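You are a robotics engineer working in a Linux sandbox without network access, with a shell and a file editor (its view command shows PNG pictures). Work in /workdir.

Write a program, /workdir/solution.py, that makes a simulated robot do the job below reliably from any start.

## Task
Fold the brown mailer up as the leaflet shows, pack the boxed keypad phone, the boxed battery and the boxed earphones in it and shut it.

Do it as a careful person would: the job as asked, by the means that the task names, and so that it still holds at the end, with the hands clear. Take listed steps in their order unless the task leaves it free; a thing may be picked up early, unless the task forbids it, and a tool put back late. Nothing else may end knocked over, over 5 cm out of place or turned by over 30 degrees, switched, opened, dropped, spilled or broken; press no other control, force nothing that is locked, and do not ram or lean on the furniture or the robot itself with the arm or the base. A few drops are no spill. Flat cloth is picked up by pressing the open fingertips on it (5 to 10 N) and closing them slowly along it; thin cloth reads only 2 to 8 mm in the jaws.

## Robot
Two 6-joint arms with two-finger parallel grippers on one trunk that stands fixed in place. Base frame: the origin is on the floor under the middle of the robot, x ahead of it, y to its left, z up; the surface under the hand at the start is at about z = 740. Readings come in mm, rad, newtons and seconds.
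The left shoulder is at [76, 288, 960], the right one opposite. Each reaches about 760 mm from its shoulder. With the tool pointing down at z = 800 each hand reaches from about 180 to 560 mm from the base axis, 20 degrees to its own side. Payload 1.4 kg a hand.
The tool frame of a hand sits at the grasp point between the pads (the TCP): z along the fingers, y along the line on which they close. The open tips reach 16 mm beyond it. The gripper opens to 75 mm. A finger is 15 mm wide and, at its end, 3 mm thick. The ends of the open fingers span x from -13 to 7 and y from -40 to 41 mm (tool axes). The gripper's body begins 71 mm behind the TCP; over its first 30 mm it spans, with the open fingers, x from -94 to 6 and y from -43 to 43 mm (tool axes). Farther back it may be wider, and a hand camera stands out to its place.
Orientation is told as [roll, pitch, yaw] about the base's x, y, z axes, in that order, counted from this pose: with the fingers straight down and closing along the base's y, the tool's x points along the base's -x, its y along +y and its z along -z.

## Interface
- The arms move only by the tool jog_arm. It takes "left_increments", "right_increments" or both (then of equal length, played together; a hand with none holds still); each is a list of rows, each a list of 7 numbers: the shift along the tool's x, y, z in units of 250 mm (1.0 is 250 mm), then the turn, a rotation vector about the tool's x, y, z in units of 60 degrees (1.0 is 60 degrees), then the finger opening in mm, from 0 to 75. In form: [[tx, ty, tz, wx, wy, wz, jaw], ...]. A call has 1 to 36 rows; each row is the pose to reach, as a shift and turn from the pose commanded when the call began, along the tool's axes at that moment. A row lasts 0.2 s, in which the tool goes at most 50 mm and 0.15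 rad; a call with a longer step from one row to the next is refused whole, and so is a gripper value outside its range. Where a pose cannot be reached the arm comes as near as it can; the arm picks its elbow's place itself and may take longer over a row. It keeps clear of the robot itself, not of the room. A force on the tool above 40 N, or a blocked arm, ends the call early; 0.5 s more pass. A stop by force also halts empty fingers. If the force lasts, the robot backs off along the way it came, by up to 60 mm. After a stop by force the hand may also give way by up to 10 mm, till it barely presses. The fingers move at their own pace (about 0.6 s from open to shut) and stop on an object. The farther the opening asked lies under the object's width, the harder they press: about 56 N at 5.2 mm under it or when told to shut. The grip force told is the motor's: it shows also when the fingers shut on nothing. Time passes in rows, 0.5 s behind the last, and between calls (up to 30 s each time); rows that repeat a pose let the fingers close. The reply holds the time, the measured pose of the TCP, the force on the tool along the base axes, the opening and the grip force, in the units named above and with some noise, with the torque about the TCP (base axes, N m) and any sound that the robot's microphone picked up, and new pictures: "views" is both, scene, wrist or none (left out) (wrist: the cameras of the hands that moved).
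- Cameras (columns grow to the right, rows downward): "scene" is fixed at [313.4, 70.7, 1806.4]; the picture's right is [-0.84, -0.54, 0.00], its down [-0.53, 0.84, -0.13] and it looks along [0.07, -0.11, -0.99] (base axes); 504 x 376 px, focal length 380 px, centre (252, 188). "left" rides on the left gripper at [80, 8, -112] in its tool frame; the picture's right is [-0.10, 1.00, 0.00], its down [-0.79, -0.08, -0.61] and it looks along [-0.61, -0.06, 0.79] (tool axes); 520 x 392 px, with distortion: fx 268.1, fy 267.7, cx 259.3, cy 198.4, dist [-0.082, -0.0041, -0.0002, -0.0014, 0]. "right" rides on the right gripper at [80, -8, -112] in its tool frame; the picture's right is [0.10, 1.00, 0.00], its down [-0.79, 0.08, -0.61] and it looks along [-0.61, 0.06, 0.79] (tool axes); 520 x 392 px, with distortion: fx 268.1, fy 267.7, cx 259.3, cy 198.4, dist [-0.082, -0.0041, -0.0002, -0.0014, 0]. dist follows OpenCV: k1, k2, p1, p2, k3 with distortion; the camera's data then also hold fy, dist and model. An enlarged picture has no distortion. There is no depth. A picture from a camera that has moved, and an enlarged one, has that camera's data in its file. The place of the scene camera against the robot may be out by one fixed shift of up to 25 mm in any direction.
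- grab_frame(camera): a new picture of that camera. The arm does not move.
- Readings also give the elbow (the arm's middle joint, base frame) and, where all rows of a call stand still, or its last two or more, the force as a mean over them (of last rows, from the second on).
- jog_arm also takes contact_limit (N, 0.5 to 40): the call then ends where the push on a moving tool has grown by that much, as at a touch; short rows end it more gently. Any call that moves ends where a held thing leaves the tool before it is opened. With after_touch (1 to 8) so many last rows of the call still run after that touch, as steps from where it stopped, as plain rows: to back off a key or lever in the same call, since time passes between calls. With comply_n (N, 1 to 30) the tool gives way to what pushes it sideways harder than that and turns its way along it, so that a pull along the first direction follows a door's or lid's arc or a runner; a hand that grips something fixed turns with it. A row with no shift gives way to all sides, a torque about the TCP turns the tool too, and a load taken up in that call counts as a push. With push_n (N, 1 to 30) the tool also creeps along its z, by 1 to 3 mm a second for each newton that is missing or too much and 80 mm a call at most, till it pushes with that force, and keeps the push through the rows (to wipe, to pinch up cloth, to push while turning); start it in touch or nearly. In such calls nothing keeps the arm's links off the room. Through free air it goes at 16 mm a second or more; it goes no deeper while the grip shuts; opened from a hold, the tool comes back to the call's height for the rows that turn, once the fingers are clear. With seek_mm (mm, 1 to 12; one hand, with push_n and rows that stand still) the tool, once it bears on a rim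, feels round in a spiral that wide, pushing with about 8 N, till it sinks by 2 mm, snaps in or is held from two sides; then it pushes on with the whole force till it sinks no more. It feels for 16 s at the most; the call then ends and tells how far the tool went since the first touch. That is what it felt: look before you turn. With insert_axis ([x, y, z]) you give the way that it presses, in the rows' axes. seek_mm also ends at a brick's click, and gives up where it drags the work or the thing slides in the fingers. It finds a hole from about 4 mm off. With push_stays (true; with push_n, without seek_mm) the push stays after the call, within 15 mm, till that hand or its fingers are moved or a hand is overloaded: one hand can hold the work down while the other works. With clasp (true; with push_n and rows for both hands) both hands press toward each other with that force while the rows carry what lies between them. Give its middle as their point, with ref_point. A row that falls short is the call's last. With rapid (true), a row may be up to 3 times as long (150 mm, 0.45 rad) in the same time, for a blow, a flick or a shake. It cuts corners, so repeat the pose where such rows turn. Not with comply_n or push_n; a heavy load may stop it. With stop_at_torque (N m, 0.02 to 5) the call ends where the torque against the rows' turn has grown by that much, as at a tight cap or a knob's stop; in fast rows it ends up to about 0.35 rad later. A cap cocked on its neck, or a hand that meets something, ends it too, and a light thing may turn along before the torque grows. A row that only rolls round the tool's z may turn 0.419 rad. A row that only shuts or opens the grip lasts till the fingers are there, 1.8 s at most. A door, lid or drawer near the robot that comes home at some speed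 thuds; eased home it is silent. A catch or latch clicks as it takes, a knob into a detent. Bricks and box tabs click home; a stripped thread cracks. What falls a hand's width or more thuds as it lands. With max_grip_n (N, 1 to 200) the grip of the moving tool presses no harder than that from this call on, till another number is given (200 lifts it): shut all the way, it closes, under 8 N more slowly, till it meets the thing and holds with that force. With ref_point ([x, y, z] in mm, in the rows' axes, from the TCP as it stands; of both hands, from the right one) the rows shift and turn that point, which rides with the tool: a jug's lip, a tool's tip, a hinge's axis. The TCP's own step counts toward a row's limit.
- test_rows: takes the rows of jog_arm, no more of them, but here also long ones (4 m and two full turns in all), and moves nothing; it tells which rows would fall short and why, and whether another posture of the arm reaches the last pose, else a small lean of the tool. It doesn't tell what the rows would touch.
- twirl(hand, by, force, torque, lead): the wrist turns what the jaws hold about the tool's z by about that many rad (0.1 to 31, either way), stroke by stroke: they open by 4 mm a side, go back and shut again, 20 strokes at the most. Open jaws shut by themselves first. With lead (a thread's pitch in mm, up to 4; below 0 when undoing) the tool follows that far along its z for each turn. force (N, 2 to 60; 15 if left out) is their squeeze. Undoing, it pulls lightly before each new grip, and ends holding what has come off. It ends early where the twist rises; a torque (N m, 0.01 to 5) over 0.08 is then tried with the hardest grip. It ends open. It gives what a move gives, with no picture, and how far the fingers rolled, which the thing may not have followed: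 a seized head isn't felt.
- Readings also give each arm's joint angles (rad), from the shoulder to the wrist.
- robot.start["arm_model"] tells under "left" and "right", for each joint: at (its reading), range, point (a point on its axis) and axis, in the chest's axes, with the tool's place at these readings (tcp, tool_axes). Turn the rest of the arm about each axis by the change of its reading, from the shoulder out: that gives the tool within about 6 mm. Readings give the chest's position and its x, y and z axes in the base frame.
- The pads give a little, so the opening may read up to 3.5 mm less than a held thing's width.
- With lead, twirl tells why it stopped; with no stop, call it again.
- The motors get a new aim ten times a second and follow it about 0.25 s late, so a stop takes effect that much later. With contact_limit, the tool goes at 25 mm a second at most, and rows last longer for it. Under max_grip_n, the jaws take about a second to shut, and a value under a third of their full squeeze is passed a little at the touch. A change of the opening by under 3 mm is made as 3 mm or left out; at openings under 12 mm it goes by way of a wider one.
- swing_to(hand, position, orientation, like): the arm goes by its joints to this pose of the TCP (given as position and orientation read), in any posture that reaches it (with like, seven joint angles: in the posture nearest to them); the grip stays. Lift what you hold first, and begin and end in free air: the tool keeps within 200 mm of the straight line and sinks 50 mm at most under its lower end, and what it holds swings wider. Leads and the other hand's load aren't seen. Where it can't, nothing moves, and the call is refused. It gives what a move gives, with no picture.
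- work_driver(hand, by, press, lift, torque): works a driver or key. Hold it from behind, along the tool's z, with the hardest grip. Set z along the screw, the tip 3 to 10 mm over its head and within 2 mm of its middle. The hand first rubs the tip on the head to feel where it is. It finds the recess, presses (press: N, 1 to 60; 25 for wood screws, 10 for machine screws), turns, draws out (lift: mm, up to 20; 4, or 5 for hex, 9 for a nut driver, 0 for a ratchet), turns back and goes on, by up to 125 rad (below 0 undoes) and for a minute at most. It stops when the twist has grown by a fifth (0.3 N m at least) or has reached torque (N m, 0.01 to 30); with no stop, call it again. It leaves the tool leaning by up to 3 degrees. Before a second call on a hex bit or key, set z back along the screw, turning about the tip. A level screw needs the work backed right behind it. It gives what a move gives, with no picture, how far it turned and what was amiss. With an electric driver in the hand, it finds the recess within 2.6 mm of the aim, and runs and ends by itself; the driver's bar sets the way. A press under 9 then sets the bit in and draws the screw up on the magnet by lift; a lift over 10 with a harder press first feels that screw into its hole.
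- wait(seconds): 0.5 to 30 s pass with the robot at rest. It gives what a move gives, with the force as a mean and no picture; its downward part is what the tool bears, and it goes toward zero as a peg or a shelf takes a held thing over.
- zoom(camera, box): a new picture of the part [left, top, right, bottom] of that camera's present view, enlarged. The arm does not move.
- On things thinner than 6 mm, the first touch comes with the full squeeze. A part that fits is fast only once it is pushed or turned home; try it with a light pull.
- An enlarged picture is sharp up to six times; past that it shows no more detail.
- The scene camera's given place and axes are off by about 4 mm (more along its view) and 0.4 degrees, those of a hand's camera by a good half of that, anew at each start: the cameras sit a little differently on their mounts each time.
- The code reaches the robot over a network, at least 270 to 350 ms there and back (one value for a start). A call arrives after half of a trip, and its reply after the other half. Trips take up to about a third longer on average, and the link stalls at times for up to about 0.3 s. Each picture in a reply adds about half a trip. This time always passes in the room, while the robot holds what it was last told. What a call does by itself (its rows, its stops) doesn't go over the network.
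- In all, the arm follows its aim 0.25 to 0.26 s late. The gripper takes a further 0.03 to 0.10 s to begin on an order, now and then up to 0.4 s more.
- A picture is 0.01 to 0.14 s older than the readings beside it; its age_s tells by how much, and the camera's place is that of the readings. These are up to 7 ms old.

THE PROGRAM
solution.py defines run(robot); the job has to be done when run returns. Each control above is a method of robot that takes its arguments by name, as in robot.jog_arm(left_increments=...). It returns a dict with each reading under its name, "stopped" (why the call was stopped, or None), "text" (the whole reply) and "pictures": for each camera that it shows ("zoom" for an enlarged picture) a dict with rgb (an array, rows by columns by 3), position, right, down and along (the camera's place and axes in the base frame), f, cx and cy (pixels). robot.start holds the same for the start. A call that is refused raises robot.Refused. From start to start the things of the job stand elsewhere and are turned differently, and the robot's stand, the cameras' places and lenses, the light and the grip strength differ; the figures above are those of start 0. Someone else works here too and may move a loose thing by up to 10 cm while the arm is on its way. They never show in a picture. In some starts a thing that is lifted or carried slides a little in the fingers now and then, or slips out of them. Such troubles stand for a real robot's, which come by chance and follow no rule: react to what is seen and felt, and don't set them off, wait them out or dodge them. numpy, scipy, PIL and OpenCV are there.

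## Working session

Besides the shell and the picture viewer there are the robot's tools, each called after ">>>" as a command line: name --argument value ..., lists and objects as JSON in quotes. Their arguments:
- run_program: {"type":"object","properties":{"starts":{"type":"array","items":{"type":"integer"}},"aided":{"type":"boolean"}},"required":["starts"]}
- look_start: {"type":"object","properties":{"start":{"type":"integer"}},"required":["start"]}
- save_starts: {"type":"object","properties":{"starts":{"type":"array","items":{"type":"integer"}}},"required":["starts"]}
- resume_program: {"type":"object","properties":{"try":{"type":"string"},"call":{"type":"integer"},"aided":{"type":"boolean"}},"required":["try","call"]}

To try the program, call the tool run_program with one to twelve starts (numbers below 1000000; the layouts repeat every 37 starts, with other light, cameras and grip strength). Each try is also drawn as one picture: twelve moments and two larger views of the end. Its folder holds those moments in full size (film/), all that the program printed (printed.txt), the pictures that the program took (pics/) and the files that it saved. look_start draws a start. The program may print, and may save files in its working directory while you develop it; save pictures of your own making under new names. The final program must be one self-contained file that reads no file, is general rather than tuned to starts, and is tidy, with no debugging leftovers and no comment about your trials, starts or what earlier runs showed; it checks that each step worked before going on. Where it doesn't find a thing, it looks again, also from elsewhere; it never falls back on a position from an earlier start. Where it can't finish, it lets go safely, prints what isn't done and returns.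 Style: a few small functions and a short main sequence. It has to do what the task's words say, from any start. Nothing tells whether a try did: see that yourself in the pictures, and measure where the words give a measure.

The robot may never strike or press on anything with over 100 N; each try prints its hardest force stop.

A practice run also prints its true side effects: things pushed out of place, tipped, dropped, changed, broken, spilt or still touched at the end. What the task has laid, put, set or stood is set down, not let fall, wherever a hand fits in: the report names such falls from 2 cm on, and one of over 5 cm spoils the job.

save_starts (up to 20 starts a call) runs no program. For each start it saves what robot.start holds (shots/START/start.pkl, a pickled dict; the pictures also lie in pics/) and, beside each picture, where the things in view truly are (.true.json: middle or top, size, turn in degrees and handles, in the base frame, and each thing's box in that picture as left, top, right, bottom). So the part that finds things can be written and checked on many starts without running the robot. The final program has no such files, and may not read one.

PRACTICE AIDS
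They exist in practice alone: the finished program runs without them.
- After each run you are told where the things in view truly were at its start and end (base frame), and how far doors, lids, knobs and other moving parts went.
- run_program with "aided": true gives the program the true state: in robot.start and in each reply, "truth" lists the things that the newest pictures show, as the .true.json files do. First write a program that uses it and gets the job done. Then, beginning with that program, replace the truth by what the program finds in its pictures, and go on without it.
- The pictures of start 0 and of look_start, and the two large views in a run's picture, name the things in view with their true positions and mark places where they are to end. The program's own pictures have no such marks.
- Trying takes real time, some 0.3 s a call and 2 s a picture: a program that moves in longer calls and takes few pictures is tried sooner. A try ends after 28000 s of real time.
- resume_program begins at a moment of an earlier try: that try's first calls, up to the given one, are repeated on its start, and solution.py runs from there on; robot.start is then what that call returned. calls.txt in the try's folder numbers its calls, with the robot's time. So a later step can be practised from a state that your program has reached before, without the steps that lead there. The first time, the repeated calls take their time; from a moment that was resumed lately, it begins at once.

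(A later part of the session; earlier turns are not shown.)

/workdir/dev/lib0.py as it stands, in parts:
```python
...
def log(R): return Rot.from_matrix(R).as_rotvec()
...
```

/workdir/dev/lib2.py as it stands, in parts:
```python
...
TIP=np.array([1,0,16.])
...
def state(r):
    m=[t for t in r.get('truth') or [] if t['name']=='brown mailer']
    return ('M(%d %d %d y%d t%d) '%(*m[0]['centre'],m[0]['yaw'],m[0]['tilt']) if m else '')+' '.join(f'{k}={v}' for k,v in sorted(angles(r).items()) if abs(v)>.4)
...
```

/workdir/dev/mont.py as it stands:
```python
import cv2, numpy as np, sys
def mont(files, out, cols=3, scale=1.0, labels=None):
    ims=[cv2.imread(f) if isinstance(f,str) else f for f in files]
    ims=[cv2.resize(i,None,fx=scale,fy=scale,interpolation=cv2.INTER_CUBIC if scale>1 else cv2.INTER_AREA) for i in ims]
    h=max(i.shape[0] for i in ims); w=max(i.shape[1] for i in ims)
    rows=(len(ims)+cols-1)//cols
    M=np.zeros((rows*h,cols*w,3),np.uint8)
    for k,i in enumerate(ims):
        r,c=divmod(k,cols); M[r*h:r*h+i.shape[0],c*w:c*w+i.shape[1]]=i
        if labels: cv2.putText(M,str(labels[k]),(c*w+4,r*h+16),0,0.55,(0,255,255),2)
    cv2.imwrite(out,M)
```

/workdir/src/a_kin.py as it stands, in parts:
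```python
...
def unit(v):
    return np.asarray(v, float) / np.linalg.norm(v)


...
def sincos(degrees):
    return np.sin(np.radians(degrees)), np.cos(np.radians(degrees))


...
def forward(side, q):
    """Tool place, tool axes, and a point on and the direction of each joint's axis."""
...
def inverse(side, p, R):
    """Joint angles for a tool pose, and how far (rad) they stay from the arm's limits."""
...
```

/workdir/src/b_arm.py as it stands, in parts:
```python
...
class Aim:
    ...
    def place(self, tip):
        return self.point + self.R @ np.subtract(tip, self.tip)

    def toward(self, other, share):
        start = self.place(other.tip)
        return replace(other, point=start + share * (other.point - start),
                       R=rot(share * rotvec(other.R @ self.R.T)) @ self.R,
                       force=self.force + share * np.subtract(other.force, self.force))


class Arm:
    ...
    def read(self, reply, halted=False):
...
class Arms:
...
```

```bash
cd /workdir; head -8 runs/016_start26/calls.txt | cut -c1-200; tail -2 runs/016_start26/calls.txt | cut -c1-200; python -c "
import pickle
L=pickle.load(open('runs/016_start26/log.pkl','rb'));r=L[-1];print([k for k in r]);print(r['text'][:900]);print([(t['name'],t.get('now')) for t in r['truth']]); print([k for k,l in enumerate(L) if l.get('truth')])"
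cat > src/c_box.py <<'EOF'


# ---------------------------------------------------------------- the mailer
# Its frame: origin under the middle of the floor, x toward the lid, y to the left.
# A panel is (name, side); its points are given as they lie in the flat blank, for the left side.

CARD = 3.0
CREASES = {                                 # name: (parent, a point of the crease, way to the free edge)
    "front": ("floor", (-59, 0), (-1, 0)), "back": ("floor", (59, 0), (1, 0)),
    "lid": ("back", (122.1, 0), (1, 0)), "tuck": ("lid", (236.6, 0), (1, 0)),
    "front ear": ("front", (0, 95), (0, 1)), "back ear": ("back", (0, 95), (0, 1)),
    "outer": ("floor", (0, 98.2), (0, 1)), "rim": ("outer", (0, 161.3), (0, 1)),
    "inner": ("rim", (0, 168.1), (0, 1)), "wing": ("lid", (0, 87), (0, 1))}
MIDDLE = {                                  # left halves of the outlines
    "floor": [(-59, 98.2), (59, 98.2)],
    "front": [(-111, 0.1), (-114, 8), (-122, 11), (-122, 95), (-59, 95)],
    "back": [(59, 95), (122.1, 95)],
    "lid": [(122.1, 87), (236.6, 87)],
    "tuck": [(236.6, 82.2), (275, 82.2), (284, 79.5), (290.5, 73), (293, 64)]}
SIDED = {
    "front ear": [(-62, 95), (-120.5, 95), (-119.5, 122.7), (-104, 149.5), (-62, 149.5)],
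    "back ear": [(62, 95), (62, 149.5), (104, 149.5), (118.5, 122.7), (120, 95)],
    "outer": [(-60.5, 98.2), (-60.5, 161.3), (60.5, 161.3), (60.5, 98.2)],
    "rim": [(-56.5, 161.3), (-56.5, 168.1), (56.5, 168.1), (56.5, 161.3)],
    "inner": [(-56.2, 168.1), (-53.6, 229), (53.6, 229), (56.2, 168.1)],
    "wing": [(123, 87), (124.8, 95), (130.4, 106.3), (144.5, 122.7), (158, 133), (172.3, 140.7), (211, 140.7), (229, 87)]}
OUTLINES = {(name, 0): np.array(half + [(x, -y) for x, y in half[::-1]]) for name, half in MIDDLE.items()}
OUTLINES.update({(name, side): np.array(points)[::side] * [1, side] for name, points in SIDED.items() for side in NAME})


class Mailer:
    """Where the mailer stands and how far (degrees) each crease is folded."""

    def __init__(self, x, y, heading):
        self.place, self.heading = np.array([x, y, TABLE]), heading
        self.angle = {panel: 0.0 for panel in OUTLINES if panel[0] != "floor"}

    def frame(self, name, side=0):
        """Turn and shift that take a panel from the flat blank to its place in the mailer's frame."""
        if name == "floor":
            return np.eye(3), np.zeros(3)
        parent, (x, y), (dx, dy) = CREASES[name]
        side *= name in SIDED
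        R, p = self.frame(parent, side)
        pivot = np.array([x, y * side, CARD / 2])
        turn = rot(np.radians(self.angle[name, side]) * np.array([dy * side, -dx, 0.0]))
        return R @ turn, p + R @ (pivot - turn @ pivot)

    def aim(self, side, point, lean=(0, 0), twist=0, jaw=0, force=(0, 0, 0), tip=TIP, on="floor"):
        """An aim for a hand, told as for the left one. Point and force ride on the panel `on`;
        the hand is twisted about the upright, then its fingers lean toward x and y (degrees)."""
        mirror, world = np.array([1, side, 1]), yaw(self.heading)
        R, p = self.frame(on, side)
        tool = rot(np.radians([lean[1] * side, -lean[0], 0])) @ yaw(twist * side) * [-1, 1, -1]
        return Aim(self.place + world @ (R @ (point * mirror) + p), world @ tool, jaw,
                   tuple(tip * mirror), world @ R @ (force * mirror))

    def local(self, side, point, on="floor"):
        """A point of the room in the terms of `aim`."""
        R, p = self.frame(on, side)
        return R.T @ (yaw(-self.heading) @ (point - self.place) - p) * [1, side, 1]
EOF
cat > dev/clear.py <<'EOF'
# offline clearance model; exec'd after the src files
from scipy.ndimage import distance_transform_edt as _edt
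_F={}
for _k,_o in OUTLINES.items():
    _m=np.zeros((1200,1400),'u1'); cv2.fillPoly(_m,[np.round((_o+[300,300])*2*16).astype('i4')],1,8,4); _F[_k]=(_edt(1-_m)/2).astype('f4')
def _cloud():
    C={}
    P=[]
    for z in np.r_[16:-20:-2.,-20:-58:-3.]:
        xb=np.interp(z,[-58,-47,-35,-20,0,16],[-94,-92,-55,-37,-17,-4.5]); th=np.interp(z,[-58,-55,-20,0,16],[24,24,10,5,2.5])
        for x in np.linspace(xb,7,max(4,int((7-xb)/4))): P+=[(x,0,z),(x,th,z)]
        for y in np.linspace(0,th,max(2,int(th/3))): P+=[(xb,y,z),(7,y,z)]
    P=np.array(P); C['tip']=P[P[:,2]>=8]; C['fing']=P[P[:,2]<8]
    g=np.mgrid[-94:7.1:20j,-45:45:19j,-85:-60:6j].reshape(3,-1).T
    C['body']=g[(abs(g[:,0]+43.5)>50)|(abs(g[:,1])>44)|(g[:,2]>-61)]
    a=np.linspace(0,2*np.pi,28,endpoint=False)
    C['motor']=np.array([(-44+30*np.cos(t),30*np.sin(t),z) for t in a for z in np.arange(-200,-85,6.)])
    C['cam']=np.r_[[(x,y,-121+z) for x in np.arange(-14,70,4.) for y in(-7,7) for z in(-6,6)],np.mgrid[66:96:7j,-18:18:7j,-136:-106:7j].reshape(3,-1).T]
    return C
CLOUD=_cloud()
def links(side,q):
    P=np.array([[60,300,919],[80,300,960],[80,300,1224],[20,300,1469],[-19.5,300,1543],[20,264.7,1543.]])*[1,side,1]
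    A=np.array([[0,0,-side],[0,1,0],[0,1,0],[0,1,0],[-side,0,0],[0,1,0.]]); R=np.eye(3); p=np.zeros(3); out=[]
    for i,r in enumerate(rot(A*q[:,None])):
        p=p+R@(P[i]-r@P[i]); R=R@r; out.append((R,R@P[i]+p))
    t,T=forward(side,q)[:2]; return out+[(T,t)]
CAPS=[(1,(0,0,0),(0,0,264),36),(2,(0,-20,0),(0,20,0),38),(2,(-58,0,40),(-60,0,230),32),(3,(0,-15,0),(0,15,0),34),(3,(-50,0,20),(-50,0,74),28),(3,(-65,0,74),(-20,0,74),30),
 (5,(0,50,0),(0,-35,0),31),(6,(-80,-32,-72),(-80,32,-72),16),(6,(-44,-32,-72),(-44,32,-72),16),(6,(-7,-32,-72),(-7,32,-72),16),(6,(-80,0,-95),(-80,0,-85),18),(6,(0,0,-121),(78,0,-121),8),(6,(80,0,-121),(80,0,-120),15),
 (7,(0,1,12),(-3,10,-55),5),(7,(-5,2,10),(-50,12,-42),6),(7,(-85,12,-56),(-3,12,-56),12)]
def caps(s,q,jaw):
    L=links(s,q); A=[];B=[];r=[];idx=[]
    for k,(l,a,b,rad) in enumerate(CAPS):
        for sg in ((1,-1) if l==7 else (s if l<6 else 1,)):
            R,p=L[min(l,6)]; f=lambda v:R@(np.array([v[0],sg*(v[1]+(jaw/2 if l==7 else 0)),v[2]]))+p
            A.append(f(a));B.append(f(b));r.append(rad);idx.append(k)
    return np.array(A),np.array(B),np.array(r),idx
def segdist(A,B,C,D):
    u=(B-A)[:,None];v=(D-C)[None];w=A[:,None]-C[None]
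    a=(u*u).sum(-1);b=(u*v).sum(-1);c=(v*v).sum(-1);d=(u*w).sum(-1);e=(v*w).sum(-1)
    s=np.clip((b*e-c*d)/(a*c-b*b+1e-6),0,1);t=np.clip((b*s+e)/c,0,1);s=np.clip((b*t-d)/a,0,1)
    return np.linalg.norm(w+s[...,None]*u-t[...,None]*v,axis=-1)
def armgap(ql,qr,jl,jr):
    A,B,r,i=caps(1,ql,jl);E,F,s,j=caps(-1,qr,jr);d=segdist(A,B,E,F)-r[:,None]-s[None]
    k=np.unravel_index(d.argmin(),d.shape);return d.min(),i[k[0]],j[k[1]]
def q_true(side,a): return inverse(side,a.place((0,0,0)),a.R)
def q_cmd(side,a):
    q,m=q_true(side,a); p,R,P,A=forward(side,q); dq=np.cross(A,a.point-P)@np.array(a.force,float)/STIFFNESS
    q=q+dq; return q,min(m,*(q-LOW),*(HIGH-q)),abs(dq).max()
def short(k): return ''.join(w[0] for w in k[0].split())+{0:k[0][1:3],1:'L',-1:'R'}[k[1]]
def clearance(box,side,a,arm=True):
    """{(part,panel):distance}"""
    X=[];lab=[];rad=[];p=a.place((0,0,0))
    for n,P in CLOUD.items():
        if n in('tip','fing'): P=P+[0,a.jaw/2,0]; P=np.r_[P,P*[1,-1,1]]
        X.append(P@a.R.T+p); lab.append(n); rad.append(np.zeros(len(P)))
    if arm:
        A,B,r,i=caps(side,q_true(side,a)[0],0); t=np.linspace(0,1,12)[:,None,None]
        X.append((A[:7]+(B-A)[:7]*t).reshape(-1,3)); lab.append('arm'); rad.append(np.tile(r[:7],12))
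    ends=np.r_[0,np.cumsum([len(x) for x in X])[:-1]]; X=(np.concatenate(X)-box.place)@yaw(box.heading); rad=np.concatenate(rad)
    out={(n,'table'):d for n,d in zip(lab,np.minimum.reduceat(X[:,2]-rad,ends))}
    for k in OUTLINES:
        R,p=box.frame(*k); Y=(X-p)@R; I=np.clip(np.round((Y[:,:2]+300)*2).astype(int),0,[1399,1199])
        d2=_F[k][I[:,1],I[:,0]]; d=np.hypot(d2,np.maximum(abs(Y[:,2]-1.5)-1.5,0))-rad
        for n,v,s,e in zip(lab,np.minimum.reduceat(d,ends),ends,np.r_[ends[1:],len(d)]):
            if v<1.5 and n!='arm':
                w=Y[s:e,2][d2[s:e]==0]-1.5
                if len(w): v=min(v,-min(w.max(),-w.min())-1.5)
            out[n,short(k)]=v
    return out
def draw(box,aims,views=((200,25),(270,5),(180,5),(180,89)),size=380,scale=.8,mid=(0,0,70)):
    ims=[]
    for az,el in views:
        d=-np.array([np.cos(np.radians(az))*np.cos(np.radians(el)),np.sin(np.radians(az))*np.cos(np.radians(el)),np.sin(np.radians(el))]); r=unit(np.cross(d,UP)); V=np.c_[r,np.cross(d,r),d]
        pts=[];col=[]
        for n,(k,o) in enumerate(OUTLINES.items()):
            R,p=box.frame(*k); yy,xx=np.nonzero(_F[k][::2,::2]==0); P=np.c_[xx-300,yy-300,xx*0+1.5]@R.T+p
            pts.append(P); col.append(np.tile(np.array([90,140,190])*(.55+.45*abs(R[:,2]@unit([.3,.5,.8])))+[n%3*14,n%2*14,0],(len(P),1)))
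        for side,a in aims.items():
            for n,P in CLOUD.items():
                if n in('tip','fing'): P=P+[0,a.jaw/2,0]; P=np.r_[P,P*[1,-1,1]]
                P=(P@a.R.T+a.place((0,0,0))-box.place)@yaw(box.heading); pts.append(P); col.append(np.tile({'tip':(0,0,255),'fing':(0,150,0) if side>0 else (200,0,0)}.get(n,(90,90,90)),(len(P),1)))
        P=(np.concatenate(pts)-mid)@V; col=np.concatenate(col); o=np.argsort(-P[:,2]); I=np.round(P[o,:2]*scale+size/2).astype(int); ok=((I>=0)&(I<size-1)).all(1)
        im=np.full((size,size,3),255,'u1'); I=I[ok]; c=col[o][ok]
        im[np.c_[I[:,1],I[:,1]+1,I[:,1],I[:,1]+1].ravel(),np.c_[I[:,0],I[:,0],I[:,0]+1,I[:,0]+1].ravel()]=np.repeat(c,4,0); ims.append(im)
    return ims
EOF
```

```text
1 5.4 s jog_arm
2 8.6 s jog_arm
3 10.1 s jog_arm
4 11.6 s jog_arm
5 12.8 s jog_arm
6 14.1 s jog_arm
7 15.6 s jog_arm
8 17.5 s jog_arm
27 84.5 s jog_arm
28 84.8 s grab_frame
['stopped', 'text', 'time', 'left_position', 'left_orientation', 'left_force', 'left_wrist_torque', 'left_grip_width', 'left_grip_force', 'left_joint angles', 'left_elbow', 'right_position', 'right_orientation', 'right_force', 'right_wrist_torque', 'right_grip_width', 'right_grip_force', 'right_joint angles', 'right_elbow', "left joints allow a turn about the tool's z of", 'chest position', 'chest axes', 'truth', 'pictures', 'cmd']
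time: 84.5
left_position: [365.6, 141.9, 792.0]
left_orientation: [-0.534, 0.087, -0.052]
left_force: [1.2, -0.4, 0.2]
left_wrist_torque: [0.01, -0.02, 0.01]
left_grip_width: 0.0
left_grip_force: 45.7
left_joint angles: [0.206, 0.66, 0.0, 1.857, 0.62, 1.03, 0.178]
left_elbow: [238.0, 262.8, 1167.9]
right_position: [341.8, -46.7, 762.2]
right_orientation: [0.0, -0.548, 1.499]
right_force: [-0.3, -0.3, 13.1]
right_wrist_torque: [-0.05, -0.03, -0.03]
right_grip_width: 0.0
right_grip_force: 44.1
right_joint angles: [0.634, 0.532, 0.0, 2.142, 0.091, 1.164, -0.787]
right_elbow: [184.1, -209.0, 1187.0]
left joints allow a turn about the tool's z of: [2.269, -1.92]
chest position: [-0.1, -0.1, 960.0]
chest axes: [[1.0, 0.0, 0.0002], [0.0, 1.0, 0.0], [-0.0002, 0.0, 1.0]]
[('brown mailer', None), ('boxed keypad phone', None), ('brown mailer inside', None), ('boxed battery', None), ('boxed earphones', None), ('brown mailer left front ear', 99.0), ('brown mailer right front ear', 0.0), ('brown mailer front wall', 0.0), ('brown mailer left outer wall', 0.0), ('brown mailer right outer wall', 0.0), ('brown mailer left wall top', -0.0), ('brown mailer right wall top', -0.0), ('brown mailer left inner wall', -0.0), ('brown mailer right inner wall', -0.0), ('brown mailer left back ear', -0.0), ('brown mailer right back ear', 0.0)]
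[0, 1, 2, 3, 4, 5, 6, 7, 8, 9, 10, 11, 12, 13, 14, 15, 16, 17, 18, 19, 20, 21, 22, 23, 24, 25]
```

```bash
cd /workdir; cat > dev/dry.py <<'EOF'
import sys,glob,inspect,copy
sys.path.insert(0,'/workdir/dev')
for _f in sorted(glob.glob('/workdir/src/*.py')): exec(compile(open(_f).read(),_f,'exec'))
exec(open('/workdir/dev/clear.py').read())
from mont import mont
np.set_printoptions(precision=2,suppress=True,linewidth=200)
_aim=Mailer.aim
def _aim2(s,*a,**k):
    r=_aim(s,*a,**k); r.state=dict(s.angle); return r
Mailer.aim=_aim2
def fmt(v,d=0): return '('+' '.join('%.*f'%(d,x) for x in v)+')'
class DryArm:
    def __init__(s,side): s.side=side; s.aim=Aim(np.array([300,250.*side,960]),np.diag([-1.,1,-1]),75); s.width=3; s.name=NAME[side]
    def tip(s): return s.aim.point
    def force(s): return np.array(s.aim.force,float)
class DryArms:
    def __init__(s,box,quiet=False): s.arm={k:DryArm(k) for k in NAME}; s.box=box; s.state=dict(box.angle); s.quiet=quiet; s.shots=[]; s.reply={'stopped':None,'text':''}; s.all=[]; s.rowcount=0
    def __getitem__(s,k): return s.arm[k]
    def move(s,ways,step=40,views='none',**o):
        line=inspect.stack()[1]; b=copy.copy(s.box); W={};M={k:(9,0) for k in ways};D={k:0 for k in ways};G=(999,)
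        for n in range(max(map(len,ways.values()))):
            legs={k:(s[k].aim,w[min(n,len(w)-1)]) for k,w in ways.items()}
            new=[getattr(w[n],'state',None) for w in ways.values() if n<len(w)]; new=[x for x in new if x and x!=s.state]; st=new[0] if new else s.state
            if len(new)>1: st=max(new,key=lambda x:sum(abs(x[k]-s.state[k]) for k in x))
            parts=max(gap((a.place(e.tip),a.R),(e.point,e.R),12,.15) for a,e in legs.values())
            s.rowcount+=max(gap((a.place(e.tip),a.R),(e.point,e.R),step,.125) for a,e in legs.values())
            for t in np.arange(1,parts+1)/parts:
                b.angle={k:s.state[k]+t*(st[k]-s.state[k]) for k in st}
                A={k:legs[k][0].toward(legs[k][1],t) if k in legs else s[k].aim for k in NAME}; Q={k:q_cmd(k,A[k]) for k in NAME}
                G=min(G,armgap(Q[1][0],Q[-1][0],A[1].jaw,A[-1].jaw)+(n,))
                for k in NAME:
                    if k in ways:
                        q=Q[k][0]; j=np.r_[q-LOW,HIGH-q]; M[k]=min(M[k],(Q[k][1],'%d:q%d'%(n,j.argmin()%6+1) if j.min()<=Q[k][1]+1e-6 else '%d:far'%n),key=lambda x:x[0]); D[k]=max(D[k],Q[k][2])
                        if q[2]>2.3: M[k]=min(M[k],(2.4-q[2],'%d:robot'%n),key=lambda x:x[0])
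                    for key,d in clearance(b,k,A[k]).items():
                        if d<{'tip':-1.6,'fing':1.5}.get(key[0],7) and d<W.get((k,)+key,(99,))[0]: W[(k,)+key]=(d,n)
            s.state=st
            for k in ways: s[k].aim=legs[k][1]
            s.all.append((b.place,b.heading,dict(st),{k:s[k].aim for k in NAME}))
        txt='%s:%d '%(line.function,line.lineno)+' '.join('%s m%.2f[%s] dq%.2f'%(NAME[k][0],*M[k],D[k]) if M[k][0]<.2 or D[k]>.16 else '' for k in ways)+(' gap%d[%d,%d]@%d'%G if G[0]<35 else '')
        txt+=' '+' '.join('%s.%s-%s=%.0f@%d'%(NAME[k[0]][0],k[1],k[2],*v) for k,v in W.items())
        if not s.quiet and len(txt.split())>1: print(' '.join(txt.split()))
        return True
    def show(s,idx,out='/workdir/dev/a.png',views=((200,25),(270,5),(180,5)),**k):
        ims=[]
        for i in idx:
            b=copy.copy(s.box); b.place,b.heading,b.angle,A=s.all[i]; ims+=draw(b,A,views,**k)
        mont(ims,out,len(views) if len(views)>1 else 3)
def note(*a,**k): pass
EOF
cat > dev/o1.py <<'EOF'
from dry import *
from scipy.optimize import differential_evolution
# best posture for getting under the wing / pushing the back wall, for several c
def score(box,side,a,allow=()):
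    q,m,dq=q_cmd(side,a); C=clearance(box,side,a)
    d=min((v-{'tip':-2,'fing':0 if k[1] in allow else 3}.get(k[0],8)) for k,v in C.items())
    return m,d,min(C,key=lambda k:C[k]-{'tip':-2,'fing':0 if k[1] in allow else 3}.get(k[0],8))
for c in (400,440,470):
  for ang,pt in ((17,(165,112)),(17,(150,105)),(45,(165,112)),(90,(165,112)),(100,(112,70)),(155,(112,70))):
    box=Mailer(c,0,0); box.angle['back',0]=ang; box.angle['front',0]=28
    def mk(x): return box.aim(LEFT,np.array([pt[0],pt[1],-x[3]]),(x[0],x[1]),x[2],on='back')
    def f(x):
        m,d,_=score(box,LEFT,mk(x),('wL',)); return -min(m,.25)*20-min(d,0)*2+x[3]*.15
    r=differential_evolution(f,[(-30,55),(-65,10),(-120,120),(2,45)],popsize=8,maxiter=22,seed=1,polish=False)
    m,d,k=score(box,LEFT,mk(r.x),('wL',)); print(c,ang,pt,fmt(r.x),'m%.2f d%.1f'%(m,d),k,fmt(mk(r.x).point-box.place))
EOF
cd dev; time python o1.py
```

```text
400 17 (165, 112) (17 0 -73 6) m0.48 d0.0 ('tip', 'wL') (163 112 25)
400 17 (150, 105) (17 0 -39 6) m0.43 d0.0 ('tip', 'wL') (148 105 21)
400 45 (165, 112) (2 -60 51 20) m0.41 d0.7 ('fing', 'wL') (149 112 61)
400 90 (165, 112) (-15 -46 79 3) m0.36 d0.4 ('fing', 'wL') (64 112 108)
400 100 (112, 70) (-19 -53 53 5) m0.39 d0.0 ('fing', 'bac') (56 70 55)
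400 155 (112, 70) (11 5 -30 2) m0.76 d0.3 ('tip', 'bac') (12 70 27)
440 17 (165, 112) (19 -1 72 6) m0.53 d0.0 ('tip', 'wL') (163 112 25)
440 17 (150, 105) (16 -1 77 6) m0.43 d0.0 ('tip', 'wL') (148 105 21)
440 45 (165, 112) (11 -60 58 24) m0.41 d0.2 ('body', 'table') (152 112 59)
440 90 (165, 112) (-13 -58 82 4) m0.24 d0.7 ('fing', 'wL') (64 112 108)
440 100 (112, 70) (-10 -60 -13 7) m0.27 d0.0 ('fing', 'bac') (58 70 55)
440 155 (112, 70) (-10 -19 -35 2) m0.39 d1.5 ('tip', 'bac') (12 70 27)
470 17 (165, 112) (20 -1 86 6) m0.30 d0.1 ('tip', 'wL') (163 112 25)
470 17 (150, 105) (21 -1 -105 7) m0.30 d0.1 ('fing', 'wL') (148 105 20)
470 45 (165, 112) (46 -0 40 6) m1.11 d0.0 ('tip', 'wL') (139 112 71)
470 90 (165, 112) (-8 -53 97 6) m0.32 d0.0 ('fing', 'wL') (67 112 108)
470 100 (112, 70) (0 -45 -4 8) m0.34 d0.0 ('fing', 'bac') (59 70 55)
470 155 (112, 70) (3 -7 16 2) m0.58 d0.9 ('tip', 'bac') (12 70 27)
real	1m15.658s
user	1m14.326s
sys	0m0.438s
```

```bash
cd /workdir/dev; python - <<'EOF'
s=open('clear.py').read()
a=s.index("        for n,v,s,e in zip(lab"); b=s.index("    return out\ndef draw")
s=s[:a]+"""        for n,v,s,e in zip(lab,np.minimum.reduceat(d,ends),ends,np.r_[ends[1:],len(d)]):
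            if v<1.5 and n!='arm':
                if n in('tip','fing'): s,e=0,ends[2]
                w=Y[s:e,2][d2[s:e]==0]-1.5
                if len(w): v=min(v,-min(w.max(),-w.min())-1.5)
            out[n,short(k)]=v
"""+s[b:]
s=s.replace("        R,p=box.frame(*k); Y=(X-p)@R; I=","        R,p=FR[k]; Y=(X-p)@R; I=").replace("    for k in OUTLINES:\n        R,p=FR","    key=tuple(box.angle.values())\n    if _C.get('k')!=key: _C.update(k=key,F={k:box.frame(*k) for k in OUTLINES})\n    FR=_C['F']\n    for k in OUTLINES:\n        R,p=FR")
s=s.replace("def clearance(","_C={}\ndef clearance(")
open('clear.py','w').write(s)
EOF
sed -i 's/for c in (400,440,470):/for c in (420,460):/; s/maxiter=22/maxiter=30/' o1.py; sed -i "s/'tip':-2,'fing':0 if k\[1\] in allow else 3/'tip':-1,'fing':0 if k[1] in allow else 2/g" o1.py; time python o1.py
```

```text
420 17 (165, 112) (17 -0 60 2) m0.58 d-4.0 ('tip', 'wL') (161 112 29)
420 17 (150, 105) (17 0 68 2) m0.57 d-4.0 ('tip', 'wL') (147 105 25)
420 45 (165, 112) (5 -64 48 19) m0.31 d-0.0 ('body', 'table') (148 112 62)
420 90 (165, 112) (-14 -61 83 3) m0.27 d0.0 ('fing', 'wL') (63 112 108)
420 100 (112, 70) (-11 -41 -11 5) m0.32 d0.0 ('tip', 'bac') (56 70 55)
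420 155 (112, 70) (-3 -22 31 2) m0.83 d0.9 ('tip', 'bac') (12 70 27)
460 17 (165, 112) (18 -1 -118 2) m0.26 d-4.1 ('tip', 'wL') (161 112 29)
460 17 (150, 105) (17 0 -116 2) m0.28 d-4.0 ('tip', 'wL') (147 105 25)
460 45 (165, 112) (19 -65 -15 24) m0.47 d0.0 ('fing', 'wL') (152 112 58)
460 90 (165, 112) (-2 -63 -3 6) m0.27 d0.2 ('fing', 'wL') (67 112 108)
460 100 (112, 70) (-4 -48 -11 6) m0.25 d0.0 ('fing', 'bac') (57 70 55)
460 155 (112, 70) (-6 -10 37 2) m0.43 d1.2 ('tip', 'bac') (12 70 27)
real	1m1.706s
user	1m0.691s
sys	0m0.422s
```

```bash
cd /workdir; cat > dev/harness.py <<'EOF'


# ======== practice harness
import pickle, sys, os
np.set_printoptions(precision=2,suppress=True,linewidth=200)
def fmt(v,d=0): return '('+' '.join('%.*f'%(d,x) for x in v)+')'
class Spy:
    def __init__(s,r,n=0): s._r=r; s.n=n; s.start=r.start; s.last=r.start; s.Refused=r.Refused; s.log=[]; s.pics=[]
    def __getattr__(s,k):
        def call(**a):
            r=s.last=getattr(s._r,k)(**a); s.n+=1
            for key in r:
                if 'reach' in key or 'sound' in key or 'heard' in key: print('  !',s.n,key[:22],str(r[key])[:110])
            if r.get('stopped'): print('  STOP',s.n,r['stopped'][:100])
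            s.log.append({**{x:r[x] for x in r if x!='pictures'},'n':s.n})
            if r.get('pictures'): s.pics.append({**r,'n':s.n})
            return r
        return call
TN={'front wall':'front','back wall':'back','lid':'lid','tuck flap':'tuck','front ear':'front ear','back ear':'back ear','outer wall':'outer','wall top':'rim','inner wall':'inner','lid wing':'wing'}
def true_angles(r):
    out={}
    for t in r.get('truth') or []:
        if 'now' in t:
            w=t['name'].split()[2:]; s={'left':1,'right':-1}.get(w[0],0); out[TN[' '.join(w[abs(s):])],s]=t['now']
    return out
def true_pose(r):
    for t in r.get('truth') or []:
        if t['name']=='brown mailer': return np.array([*t['centre'][:2],TABLE]),(t['yaw']+270)%360-180,t['tilt']
def short(k): return ''.join(w[0] for w in k[0].split())+{0:k[0][1:3],1:'L',-1:'R'}[k[1]]
G={'seen':{}}
def note(tag,*sides,sync=False):
    r=G['spy'].last; arms,box=G['arms'],G['box']; T=true_angles(r); P=true_pose(r)
    ch=' '.join('%s=%g'%(short(k),v) for k,v in T.items() if abs(v-G['seen'].get(k,0))>.9); G['seen'].update(T)
    m='' if not P or fmt(P[0][:2])+str(P[1:])==G.get('pose') else 'M%s h%d t%d'%(fmt(P[0][:2]),P[1],P[2])
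    if P: G['pose']=fmt(P[0][:2])+str(P[1:])
    print(G['spy'].n,tag,*['%s%s F%s%s'%(NAME[s][0],fmt(box.local(s,arms[s].tip())),fmt(yaw(-box.heading)@arms[s].force()*[1,s,1],1),' w%.0f'%arms[s].width if arms[s].aim.jaw or arms[s].width>1 else '') for s in sides],m,ch)
    if sync and P: box.place,box.heading=P[:2]; box.angle.update(T)
    if r.get('stopped'): raise SystemExit
def checkpoint(name):
    a=G['arms']; pickle.dump(dict(n=G['spy'].n,arms={s:dict(command=a[s].command,error=a[s].error,aim=vars(a[s].aim)) for s in NAME},box=vars(G['box'])),open('ck_%s.pkl'%name,'wb')); print('== checkpoint',name,G['spy'].n,'t=%.0f'%G['spy'].last.get('time',0))
def begin(robot,resume=None):
    spy=G['spy']=Spy(robot); arms=G['arms']=Arms(spy); box=G['box']=Mailer(440,18,-3.9)
    if resume:
        import glob
        d=pickle.load(open(glob.glob('/workdir/runs/%s_*/ck_%s.pkl'%resume)[0],'rb')); spy.n=d['n']; vars(box).update(d['box'])
        for s in NAME: vars(arms[s]).update(d['arms'][s]); arms[s].aim=Aim(**d['arms'][s]['aim'])
    else:
        for s,(dq,sh) in {1:([.65,0,0,-4.57,1.77,-.59],[-20.66,.71,3]),-1:([.02,.14,-.05,2.13,1.6,-.65],[5.6,2.88,-2.22])}.items():
            arms[s].error[:9]=np.r_[np.radians(dq),sh]; arms[s].read(robot.start,True)
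    return arms,box
def end():
    pickle.dump(G['spy'].log,open('log.pkl','wb')); pickle.dump(G['spy'].pics,open('pics.pkl','wb'))
EOF
cat > dev/x1.py <<'EOF'


def park(arms, box, side):
    return Aim(np.array([250, 330.0*side, 900]), yaw(0)*[-1,1,-1], 0)

def lift_front(arms, box):
    hold = lambda z, f: box.aim(RIGHT, (95, 30, z), (20, -20), 20, 0, (0, 0, -f))
    def pad(angle, radius=181, push=0, lift=0, down=0):
        s, c = sincos(angle)
        return box.aim(LEFT, (59 - radius * c, 35, 0.5 + radius * s), (15 - angle / 2, -10), -90, 40,
                       (push * c + lift * s, 0, lift * c - push * s - down), (1, -20, 16))
    above = pad(0, 187); above.point[2] += 50
    arms.move({RIGHT: [hold(70, 0), hold(4, 0), hold(4, 15)], LEFT: [above, above, pad(2, 187)]}, 25); note('hold', RIGHT)
    arms.move({LEFT: [pad(0, 187, down=1), pad(0, 187, down=3), pad(0, 187, down=3)]}, 4); note('down', LEFT)
    arms.move({LEFT: [pad(0, 184, 1, 0, 2), pad(0, 182, 2, 0, 2), pad(0, 181, 3, 0, 2), pad(0, 181, 4, 0, 2), pad(0, 181, 4.5, 0, 1), pad(0, 181, 4.5)]}, 2); note('in', LEFT)
    for a, step in ((2, 2), (6, 2), (15, 4), (30, 6), (50, 6)):
        arms.move({LEFT: [pad(a, 181, 4.5 - a / 40, 1.3)]}, step); note('up', LEFT)
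    arms.move({LEFT: [pad(35, 181, 3, 1), pad(20, 181, 2, 0.5), pad(14, 182, 0.5), pad(10, 195)]}, 10); note('off', LEFT, RIGHT)

def main(arms, box):
    arms.move({s: [park(arms, box, s)] for s in NAME}, views='both'); note('park')
    print(len(true_angles(arms.reply)) if 'truth' in arms.reply else '')
    lift_front(arms, box)
    checkpoint('lifted')
RESUME=None
EOF
cat > dev/runner.py <<'EOF'

def run(robot):
    arms,box=begin(robot,RESUME)
    try: main(arms,box)
    except SystemExit: print('aborted')
    finally: end()
EOF
cat > mk <<'EOF'
#!/bin/bash
# ./mk x1 : build solution.py from an experiment
cd /workdir; cat src/*.py dev/harness.py dev/$1.py dev/runner.py > solution.py; python -m py_compile solution.py
EOF
cat > dry <<'EOF'
#!/usr/bin/env python
import sys; sys.path.insert(0,'/workdir/dev')
from dry import *
checkpoint=lambda n:None
true_angles=lambda r:{}
exec(compile(open('/workdir/dev/%s.py'%sys.argv[1]).read(),'x','exec'))
o=dict(a.split('=') for a in sys.argv[2:])
box=Mailer(*eval(o.get('at','440,18,-3.9')))
box.angle.update(globals().get('ASSUME',{}))
arms=DryArms(box)
if 'PRE' in globals(): PRE(arms,box)
globals()[o.get('f','main')](arms,box)
print('rows',arms.rowcount,'aims',len(arms.all))
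if 'show' in o: arms.show(eval(o['show']+','),**({'views':eval(o['views'])} if 'views' in o else {}),scale=float(o.get('scale',.8)))
EOF
chmod +x mk dry; time ./dry x1; ./mk x1
```

```text
lift_front:15 gap33[15,12]@2 l.tip-fro=-4@2
lift_front:17 l m0.18[0:far] dq0.08
rows 90 aims 22
real	0m2.604s
user	0m2.247s
sys	0m0.379s
```

>>> run_program --starts '[26]' --aided true

```text
start 26: the program ran to its end; ended at 28 s after 10 calls; force stops 0; side effects: post mailer back is still touched; picture: runs/018_start26/film.png
truly, at the start (base frame, mm): brown mailer middle [440.0, 18.0, 741.0], turned -94.0 degrees; boxed keypad phone middle [380.0, 378.0, 749.0], turned -12.0 degrees; brown mailer inside top [444.0, 18.0, 743.0], turned -94.0 degrees; boxed battery middle [430.0, -277.0, 748.0], turned -48.0 degrees; boxed earphones middle [615.0, -252.0, 748.0], turned -84.0 degrees; brown mailer left front ear middle [359.0, 145.0, 741.0], turned to -0.0 degrees (shut 90.0, open 0.0); brown mailer front wall middle [350.0, 24.0, 741.0], turned to 0.0 degrees (shut 90.0, open 0.0); brown mailer right front ear middle [343.0, -97.0, 741.0], turned to -0.0 degrees (shut 90.0, open 0.0); brown mailer left outer wall middle [449.0, 148.0, 741.0], turned to -0.0 degrees (shut 90.0, open 0.0); brown mailer left wall top middle [451.0, 183.0, 741.0], turned to 0.0 degrees (shut 90.0, open 0.0); brown mailer right wall top middle [429.0, -146.0, 741.0], turned to 0.0 degrees (shut 90.0, open 0.0); brown mailer left inner wall middle [454.0, 217.0, 741.0], turned to 0.0 degrees (shut 90.0, open 0.0); brown mailer right outer wall middle [432.0, -111.0, 741.0], turned to -0.0 degrees (shut 90.0, open 0.0); brown mailer right inner wall middle [427.0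, -180.0, 741.0], turned to 0.0 degrees (shut 90.0, open 0.0); brown mailer left back ear middle [537.0, 133.0, 741.0], turned to 0.0 degrees (shut 90.0, open 0.0); brown mailer back wall middle [531.0, 12.0, 741.0], turned to -0.0 degrees (shut 90.0, open 0.0)
truly, at the end (base frame, mm): brown mailer middle [441.0, 19.0, 742.0], turned -94.0 degrees; boxed keypad phone middle [380.0, 378.0, 749.0], turned -12.0 degrees; brown mailer inside top [445.0, 18.0, 743.0], turned -94.0 degrees; boxed battery middle [430.0, -277.0, 748.0], turned -48.0 degrees; boxed earphones middle [615.0, -252.0, 748.0], turned -84.0 degrees; brown mailer back wall middle [532.0, 12.0, 741.0], turned to 0.1 degrees (shut 90.0, open 0.0); brown mailer front wall middle [351.0, 25.0, 742.0], turned to 0.6 degrees (shut 90.0, open 0.0); brown mailer right back ear middle [521.0, -109.0, 742.0], turned to 0.1 degrees (shut 90.0, open 0.0); brown mailer lid middle [620.0, 6.0, 742.0], turned to 0.1 degrees (shut 90.0, open 0.0); brown mailer left front ear middle [361.0, 146.0, 742.0], turned to -0.0 degrees (shut 90.0, open 0.0); brown mailer right lid wing middle [613.0, -104.0, 742.0], turned to 0.1 degrees (shut 90.0, open 0.0); brown mailer right outer wall middle [432.0, -111.0, 742.0], turned to 0.4 degrees (shut 90.0, open 0.0); brown mailer left outer wall middle [450.0, 148.0, 742.0], turned to 0.2 degrees (shut 90.0, open 0.0); brown mailer right wall top middle [429.0, -146.0, 742.0], turned to -0.0 degrees (shut 90.0, open 0.0); brown mailer left back ear middle [539.0, 133.0, 742.0], turned to 0.0 degrees (shut 90.0, open 0.0); brown mailer right front ear middle [343.0, -96.0, 742.0], turned to -0.0 degrees (shut 90.0, open 0.0)
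truly, parts that move: brown mailer left front ear turns from 90 (shut) to 0 (open) degrees: -0 at the start, -0 to -0 on the way, -0 at the end; brown mailer front wall turns from 90 (shut) to 0 (open) degrees: 0 at the start, 0 to 1.3 on the way, 0.6 at the end; brown mailer right front ear turns from 90 (shut) to 0 (open) degrees: -0 at the start, -0 to -0 on the way, -0 at the end; brown mailer left outer wall turns from 90 (shut) to 0 (open) degrees: -0 at the start, -0 to 0.3 on the way, 0.2 at the end; brown mailer left wall top turns from 90 (shut) to 0 (open) degrees: 0 at the start, 0 to 0 on the way, 0 at the end; brown mailer right wall top turns from 90 (shut) to 0 (open) degrees: 0 at the start, 0 to 0 on the way, -0 at the end; brown mailer left inner wall turns from 90 (shut) to 0 (open) degrees: 0 at the start, 0 to 0 on the way, 0 at the end; brown mailer right outer wall turns from 90 (shut) to 0 (open) degrees: -0 at the start, -0 to 0.4 on the way, 0.4 at the end
1 park M(440 18) h-4 t0 
11
2 hold r(92 35 -2) F(-0.0 -0.3 -14.3)  
3 down l(-130 36 2) F(1.0 -0.3 -4.8) w40  
4 in l(-121 34 4) F(4.9 -0.1 -1.9) w40 M(441 18) h-4 t0 
5 up l(-120 35 6) F(3.5 0.0 1.7) w40 M(441 19) h-4 t1 bac=1.1
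6 up l(-119 35 18) F(3.4 0.3 2.4) w40 M(441 19) h-4 t4 bac=4.4 fro=1.3
7 up l(-85 27 55) F(-0.3 0.3 1.4) w40 M(441 19) h-4 t0 bac=0.2
8 up l(-69 30 95) F(-0.1 -0.0 -0.1) w40  
9 up l(-35 33 135) F(-0.3 0.1 -0.4) w40  
10 off l(-134 37 32) F(0.0 0.1 1.3) w40 r(92 35 -2) F(-0.1 -0.2 -14.2)  
== checkpoint lifted 10 t=28
```

```bash
cd /workdir; cat > dev/x1.py <<'EOF'


def park(arms, box, side):
    return Aim(np.array([250, 330.0*side, 900]), yaw(0)*[-1,1,-1], 0)
def hold(box, z, f, h=0): return box.aim(RIGHT, (95, 10, z), (20, -20), 20, 0, (-h, 0, -f))
def lift_front(arms, box, H, lean, speed):
    def pad(angle, radius=181, push=0, lift=0, down=0):
        s, c = sincos(angle)
        return box.aim(LEFT, (59 - radius * c, 25, 0.5 + radius * s), (lean - angle / 2, 0), -90, 40,
                       (push * c + lift * s, 0, lift * c - push * s - down), (1, -20, 16))
    above = pad(0, 187); above.point[2] += 30
    arms.move({LEFT: [above, pad(2, 187)]}, 25)
    arms.move({LEFT: [pad(0, 187, down=1), pad(0, 187, down=3), pad(0, 187, down=3)]}, 4); note('down', LEFT)
    arms.move({LEFT: [pad(0, 184, 1, 0, 2), pad(0, 182, 2, 0, 2), pad(0, 181, 3, 0, 2), pad(0, 181, 5, 0, 2), pad(0, 181, H, 0, 2), pad(0, 181, H, 0, 1), pad(0, 181, H)],
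       RIGHT:[hold(box,4,15,h) for h in (0,0,1,2,H/2)]}, 2); note('in', LEFT, RIGHT)
    for a, step in ((2, 2), (6, speed), (15, speed), (30, 2*speed), (50, 2*speed)):
        arms.move({LEFT: [pad(a, 181, H - a / 20, 1.3)]}, step); note('up', LEFT)
        x,y,z=box.local(LEFT,arms[LEFT].tip())
        if np.hypot(x-59,z)<170: arms.move({LEFT:[pad(a,190)],RIGHT:[hold(box,4,15)]}); return False
    arms.move({LEFT: [pad(35, 181, 3, 1), pad(20, 181, 2, 0.5), pad(14, 182, 0.5), pad(10, 195)],RIGHT:[hold(box,4,15)]}, 10); note('off', LEFT, RIGHT)
    return True
def main(arms, box):
    arms.move({s: [park(arms, box, s)] for s in NAME}, views='both'); note('park')
    arms.move({RIGHT: [hold(box,70, 0), hold(box,4, 0), hold(box,4, 15)]}, 25); note('hold', RIGHT)
    for lean in (0,25):
        P=lambda x,z,f:box.aim(LEFT,(x,60,z),(0,-lean),0,0,(0,0,-f))
        arms.move({LEFT:[P(-20,50,0),P(-20,4,0),P(-20,4,4)]},25)
        for x in (-5,10,30,-30,-60):
            arms.move({LEFT:[P(x,4,4)]*3},5); note('mu%d'%x,LEFT)
        arms.move({LEFT:[P(-40,50,0)]})
    note('s',sync=True)
    lift_front(arms, box, 8, 15, 3) or note('s',sync=True) or lift_front(arms, box, 8, 4, 3)
    checkpoint('lifted')
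RESUME=None
EOF
./dry x1; ./mk x1
```

```text
lift_front:12 gap21[15,12]@1
lift_front:13 gap18[15,12]@1
lift_front:14 r m0.93[4:q2] dq0.22 gap9[15,12]@2 l.tip-fro=-2@2
lift_front:17 gap12[14,12]@0
lift_front:17 gap14[14,12]@0
lift_front:17 gap16[5,2]@0
lift_front:17 gap0[15,3]@0
lift_front:17 l m-0.02[0:far] dq0.13 gap-13[15,3]@0
lift_front:20 l m0.11[0:far] dq0.10 r m0.93[0:far] dq0.20 gap-11[15,3]@0
rows 214 aims 63
```

>>> run_program --starts '[26]' --aided true

```text
start 26: the program ran to its end; ended at 51 s after 19 calls; force stops 0; side effects: post mailer back is still touched; picture: runs/019_start26/film.png
truly, at the start (base frame, mm): brown mailer middle [440.0, 18.0, 741.0], turned -94.0 degrees; boxed keypad phone middle [380.0, 378.0, 749.0], turned -12.0 degrees; brown mailer inside top [444.0, 18.0, 743.0], turned -94.0 degrees; boxed battery middle [430.0, -277.0, 748.0], turned -48.0 degrees; boxed earphones middle [615.0, -252.0, 748.0], turned -84.0 degrees; brown mailer left front ear middle [359.0, 145.0, 741.0], turned to -0.0 degrees (shut 90.0, open 0.0); brown mailer front wall middle [350.0, 24.0, 741.0], turned to 0.0 degrees (shut 90.0, open 0.0); brown mailer right front ear middle [343.0, -97.0, 741.0], turned to -0.0 degrees (shut 90.0, open 0.0); brown mailer left outer wall middle [449.0, 148.0, 741.0], turned to -0.0 degrees (shut 90.0, open 0.0); brown mailer left wall top middle [451.0, 183.0, 741.0], turned to 0.0 degrees (shut 90.0, open 0.0); brown mailer right wall top middle [429.0, -146.0, 741.0], turned to 0.0 degrees (shut 90.0, open 0.0); brown mailer left inner wall middle [454.0, 217.0, 741.0], turned to 0.0 degrees (shut 90.0, open 0.0); brown mailer right outer wall middle [432.0, -111.0,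 741.0], turned to -0.0 degrees (shut 90.0, open 0.0); brown mailer right inner wall middle [427.0, -180.0, 741.0], turned to 0.0 degrees (shut 90.0, open 0.0); brown mailer left back ear middle [537.0, 133.0, 741.0], turned to 0.0 degrees (shut 90.0, open 0.0); brown mailer back wall middle [531.0, 12.0, 741.0], turned to -0.0 degrees (shut 90.0, open 0.0)
truly, at the end (base frame, mm): brown mailer middle [441.0, 19.0, 742.0], turned -94.0 degrees; boxed keypad phone middle [380.0, 378.0, 749.0], turned -12.0 degrees; brown mailer inside top [445.0, 18.0, 743.0], turned -94.0 degrees; boxed battery middle [430.0, -277.0, 748.0], turned -48.0 degrees; boxed earphones middle [615.0, -252.0, 748.0], turned -84.0 degrees; brown mailer back wall middle [532.0, 13.0, 741.0], turned to 0.0 degrees (shut 90.0, open 0.0); brown mailer front wall middle [351.0, 25.0, 742.0], turned to -0.0 degrees (shut 90.0, open 0.0); brown mailer lid middle [620.0, 7.0, 742.0], turned to 0.0 degrees (shut 90.0, open 0.0); brown mailer right back ear middle [522.0, -108.0, 742.0], turned to 0.1 degrees (shut 90.0, open 0.0); brown mailer left front ear middle [360.0, 145.0, 742.0], turned to 0.0 degrees (shut 90.0, open 0.0); brown mailer right lid wing middle [614.0, -103.0, 742.0], turned to 0.1 degrees (shut 90.0, open 0.0); brown mailer left back ear middle [538.0, 134.0, 742.0], turned to 0.0 degrees (shut 90.0, open 0.0); brown mailer right outer wall middle [433.0, -111.0, 742.0], turned to 0.0 degrees (shut 90.0, open 0.0); brown mailer right front ear middle [344.0, -96.0, 742.0], turned to 0.0 degrees (shut 90.0, open 0.0); brown mailer left outer wall middle [450.0, 148.0, 742.0], turned to 0.0 degrees (shut 90.0, open 0.0); brown mailer left lid wing middle [628.0, 117.0, 742.0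], turned to 0.1 degrees (shut 90.0, open 0.0)
truly, parts that move: brown mailer left front ear turns from 90 (shut) to 0 (open) degrees: -0 at the start, -0 to -0 on the way, 0 at the end; brown mailer front wall turns from 90 (shut) to 0 (open) degrees: 0 at the start, 0 to 0 on the way, -0 at the end; brown mailer right front ear turns from 90 (shut) to 0 (open) degrees: -0 at the start, -0 to -0 on the way, 0 at the end; brown mailer left outer wall turns from 90 (shut) to 0 (open) degrees: -0 at the start, -0 to -0 on the way, 0 at the end; brown mailer left wall top turns from 90 (shut) to 0 (open) degrees: 0 at the start, 0 to 0 on the way, -0 at the end; brown mailer right wall top turns from 90 (shut) to 0 (open) degrees: 0 at the start, 0 to 0 on the way, -0 at the end; brown mailer left inner wall turns from 90 (shut) to 0 (open) degrees: 0 at the start, 0 to 0 on the way, -0 at the end; brown mailer right outer wall turns from 90 (shut) to 0 (open) degrees: -0 at the start, -0 to -0 on the way, 0 at the end
1 park M(440 18) h-4 t0 
2 hold r(89 15 -2) F(0.2 -0.4 -14.3)  
4 mu-5 l(-18 64 4) F(1.2 -0.3 -4.1)  
5 mu10 l(-15 63 4) F(2.4 -0.2 -4.1)  
6 mu30 l(15 62 0) F(1.2 0.1 -2.8) M(441 18) h-4 t0 
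7 mu-30 l(-13 61 4) F(-2.0 -0.3 -3.4)  
8 mu-60 l(-33 61 4) F(-2.7 -0.4 -3.3) M(440 18) h-4 t0 
11 mu-5 l(-21 61 4) F(1.8 -0.4 -4.4)  
12 mu10 l(-19 61 4) F(3.4 -0.4 -4.5)  
13 mu30 l(-3 60 4) F(3.9 -0.3 -4.8)  
14 mu-30 l(-12 59 4) F(-2.0 0.4 -3.5)  
15 mu-60 l(-34 62 4) F(-2.6 -0.3 -3.5)  
16 s  
18 down l(-129 25 1) F(0.4 0.0 -3.7) w40  
  STOP 19 stopped in row 9 (right hand): the arm was blocked (hand on something outside); the commanded pose i
19 in l(-104 23 7) F(0.0 0.0 0.0) w40 r(94 10 5) F(0.0 -0.0 0.0) M(441 19) h-4 t0 
aborted
```

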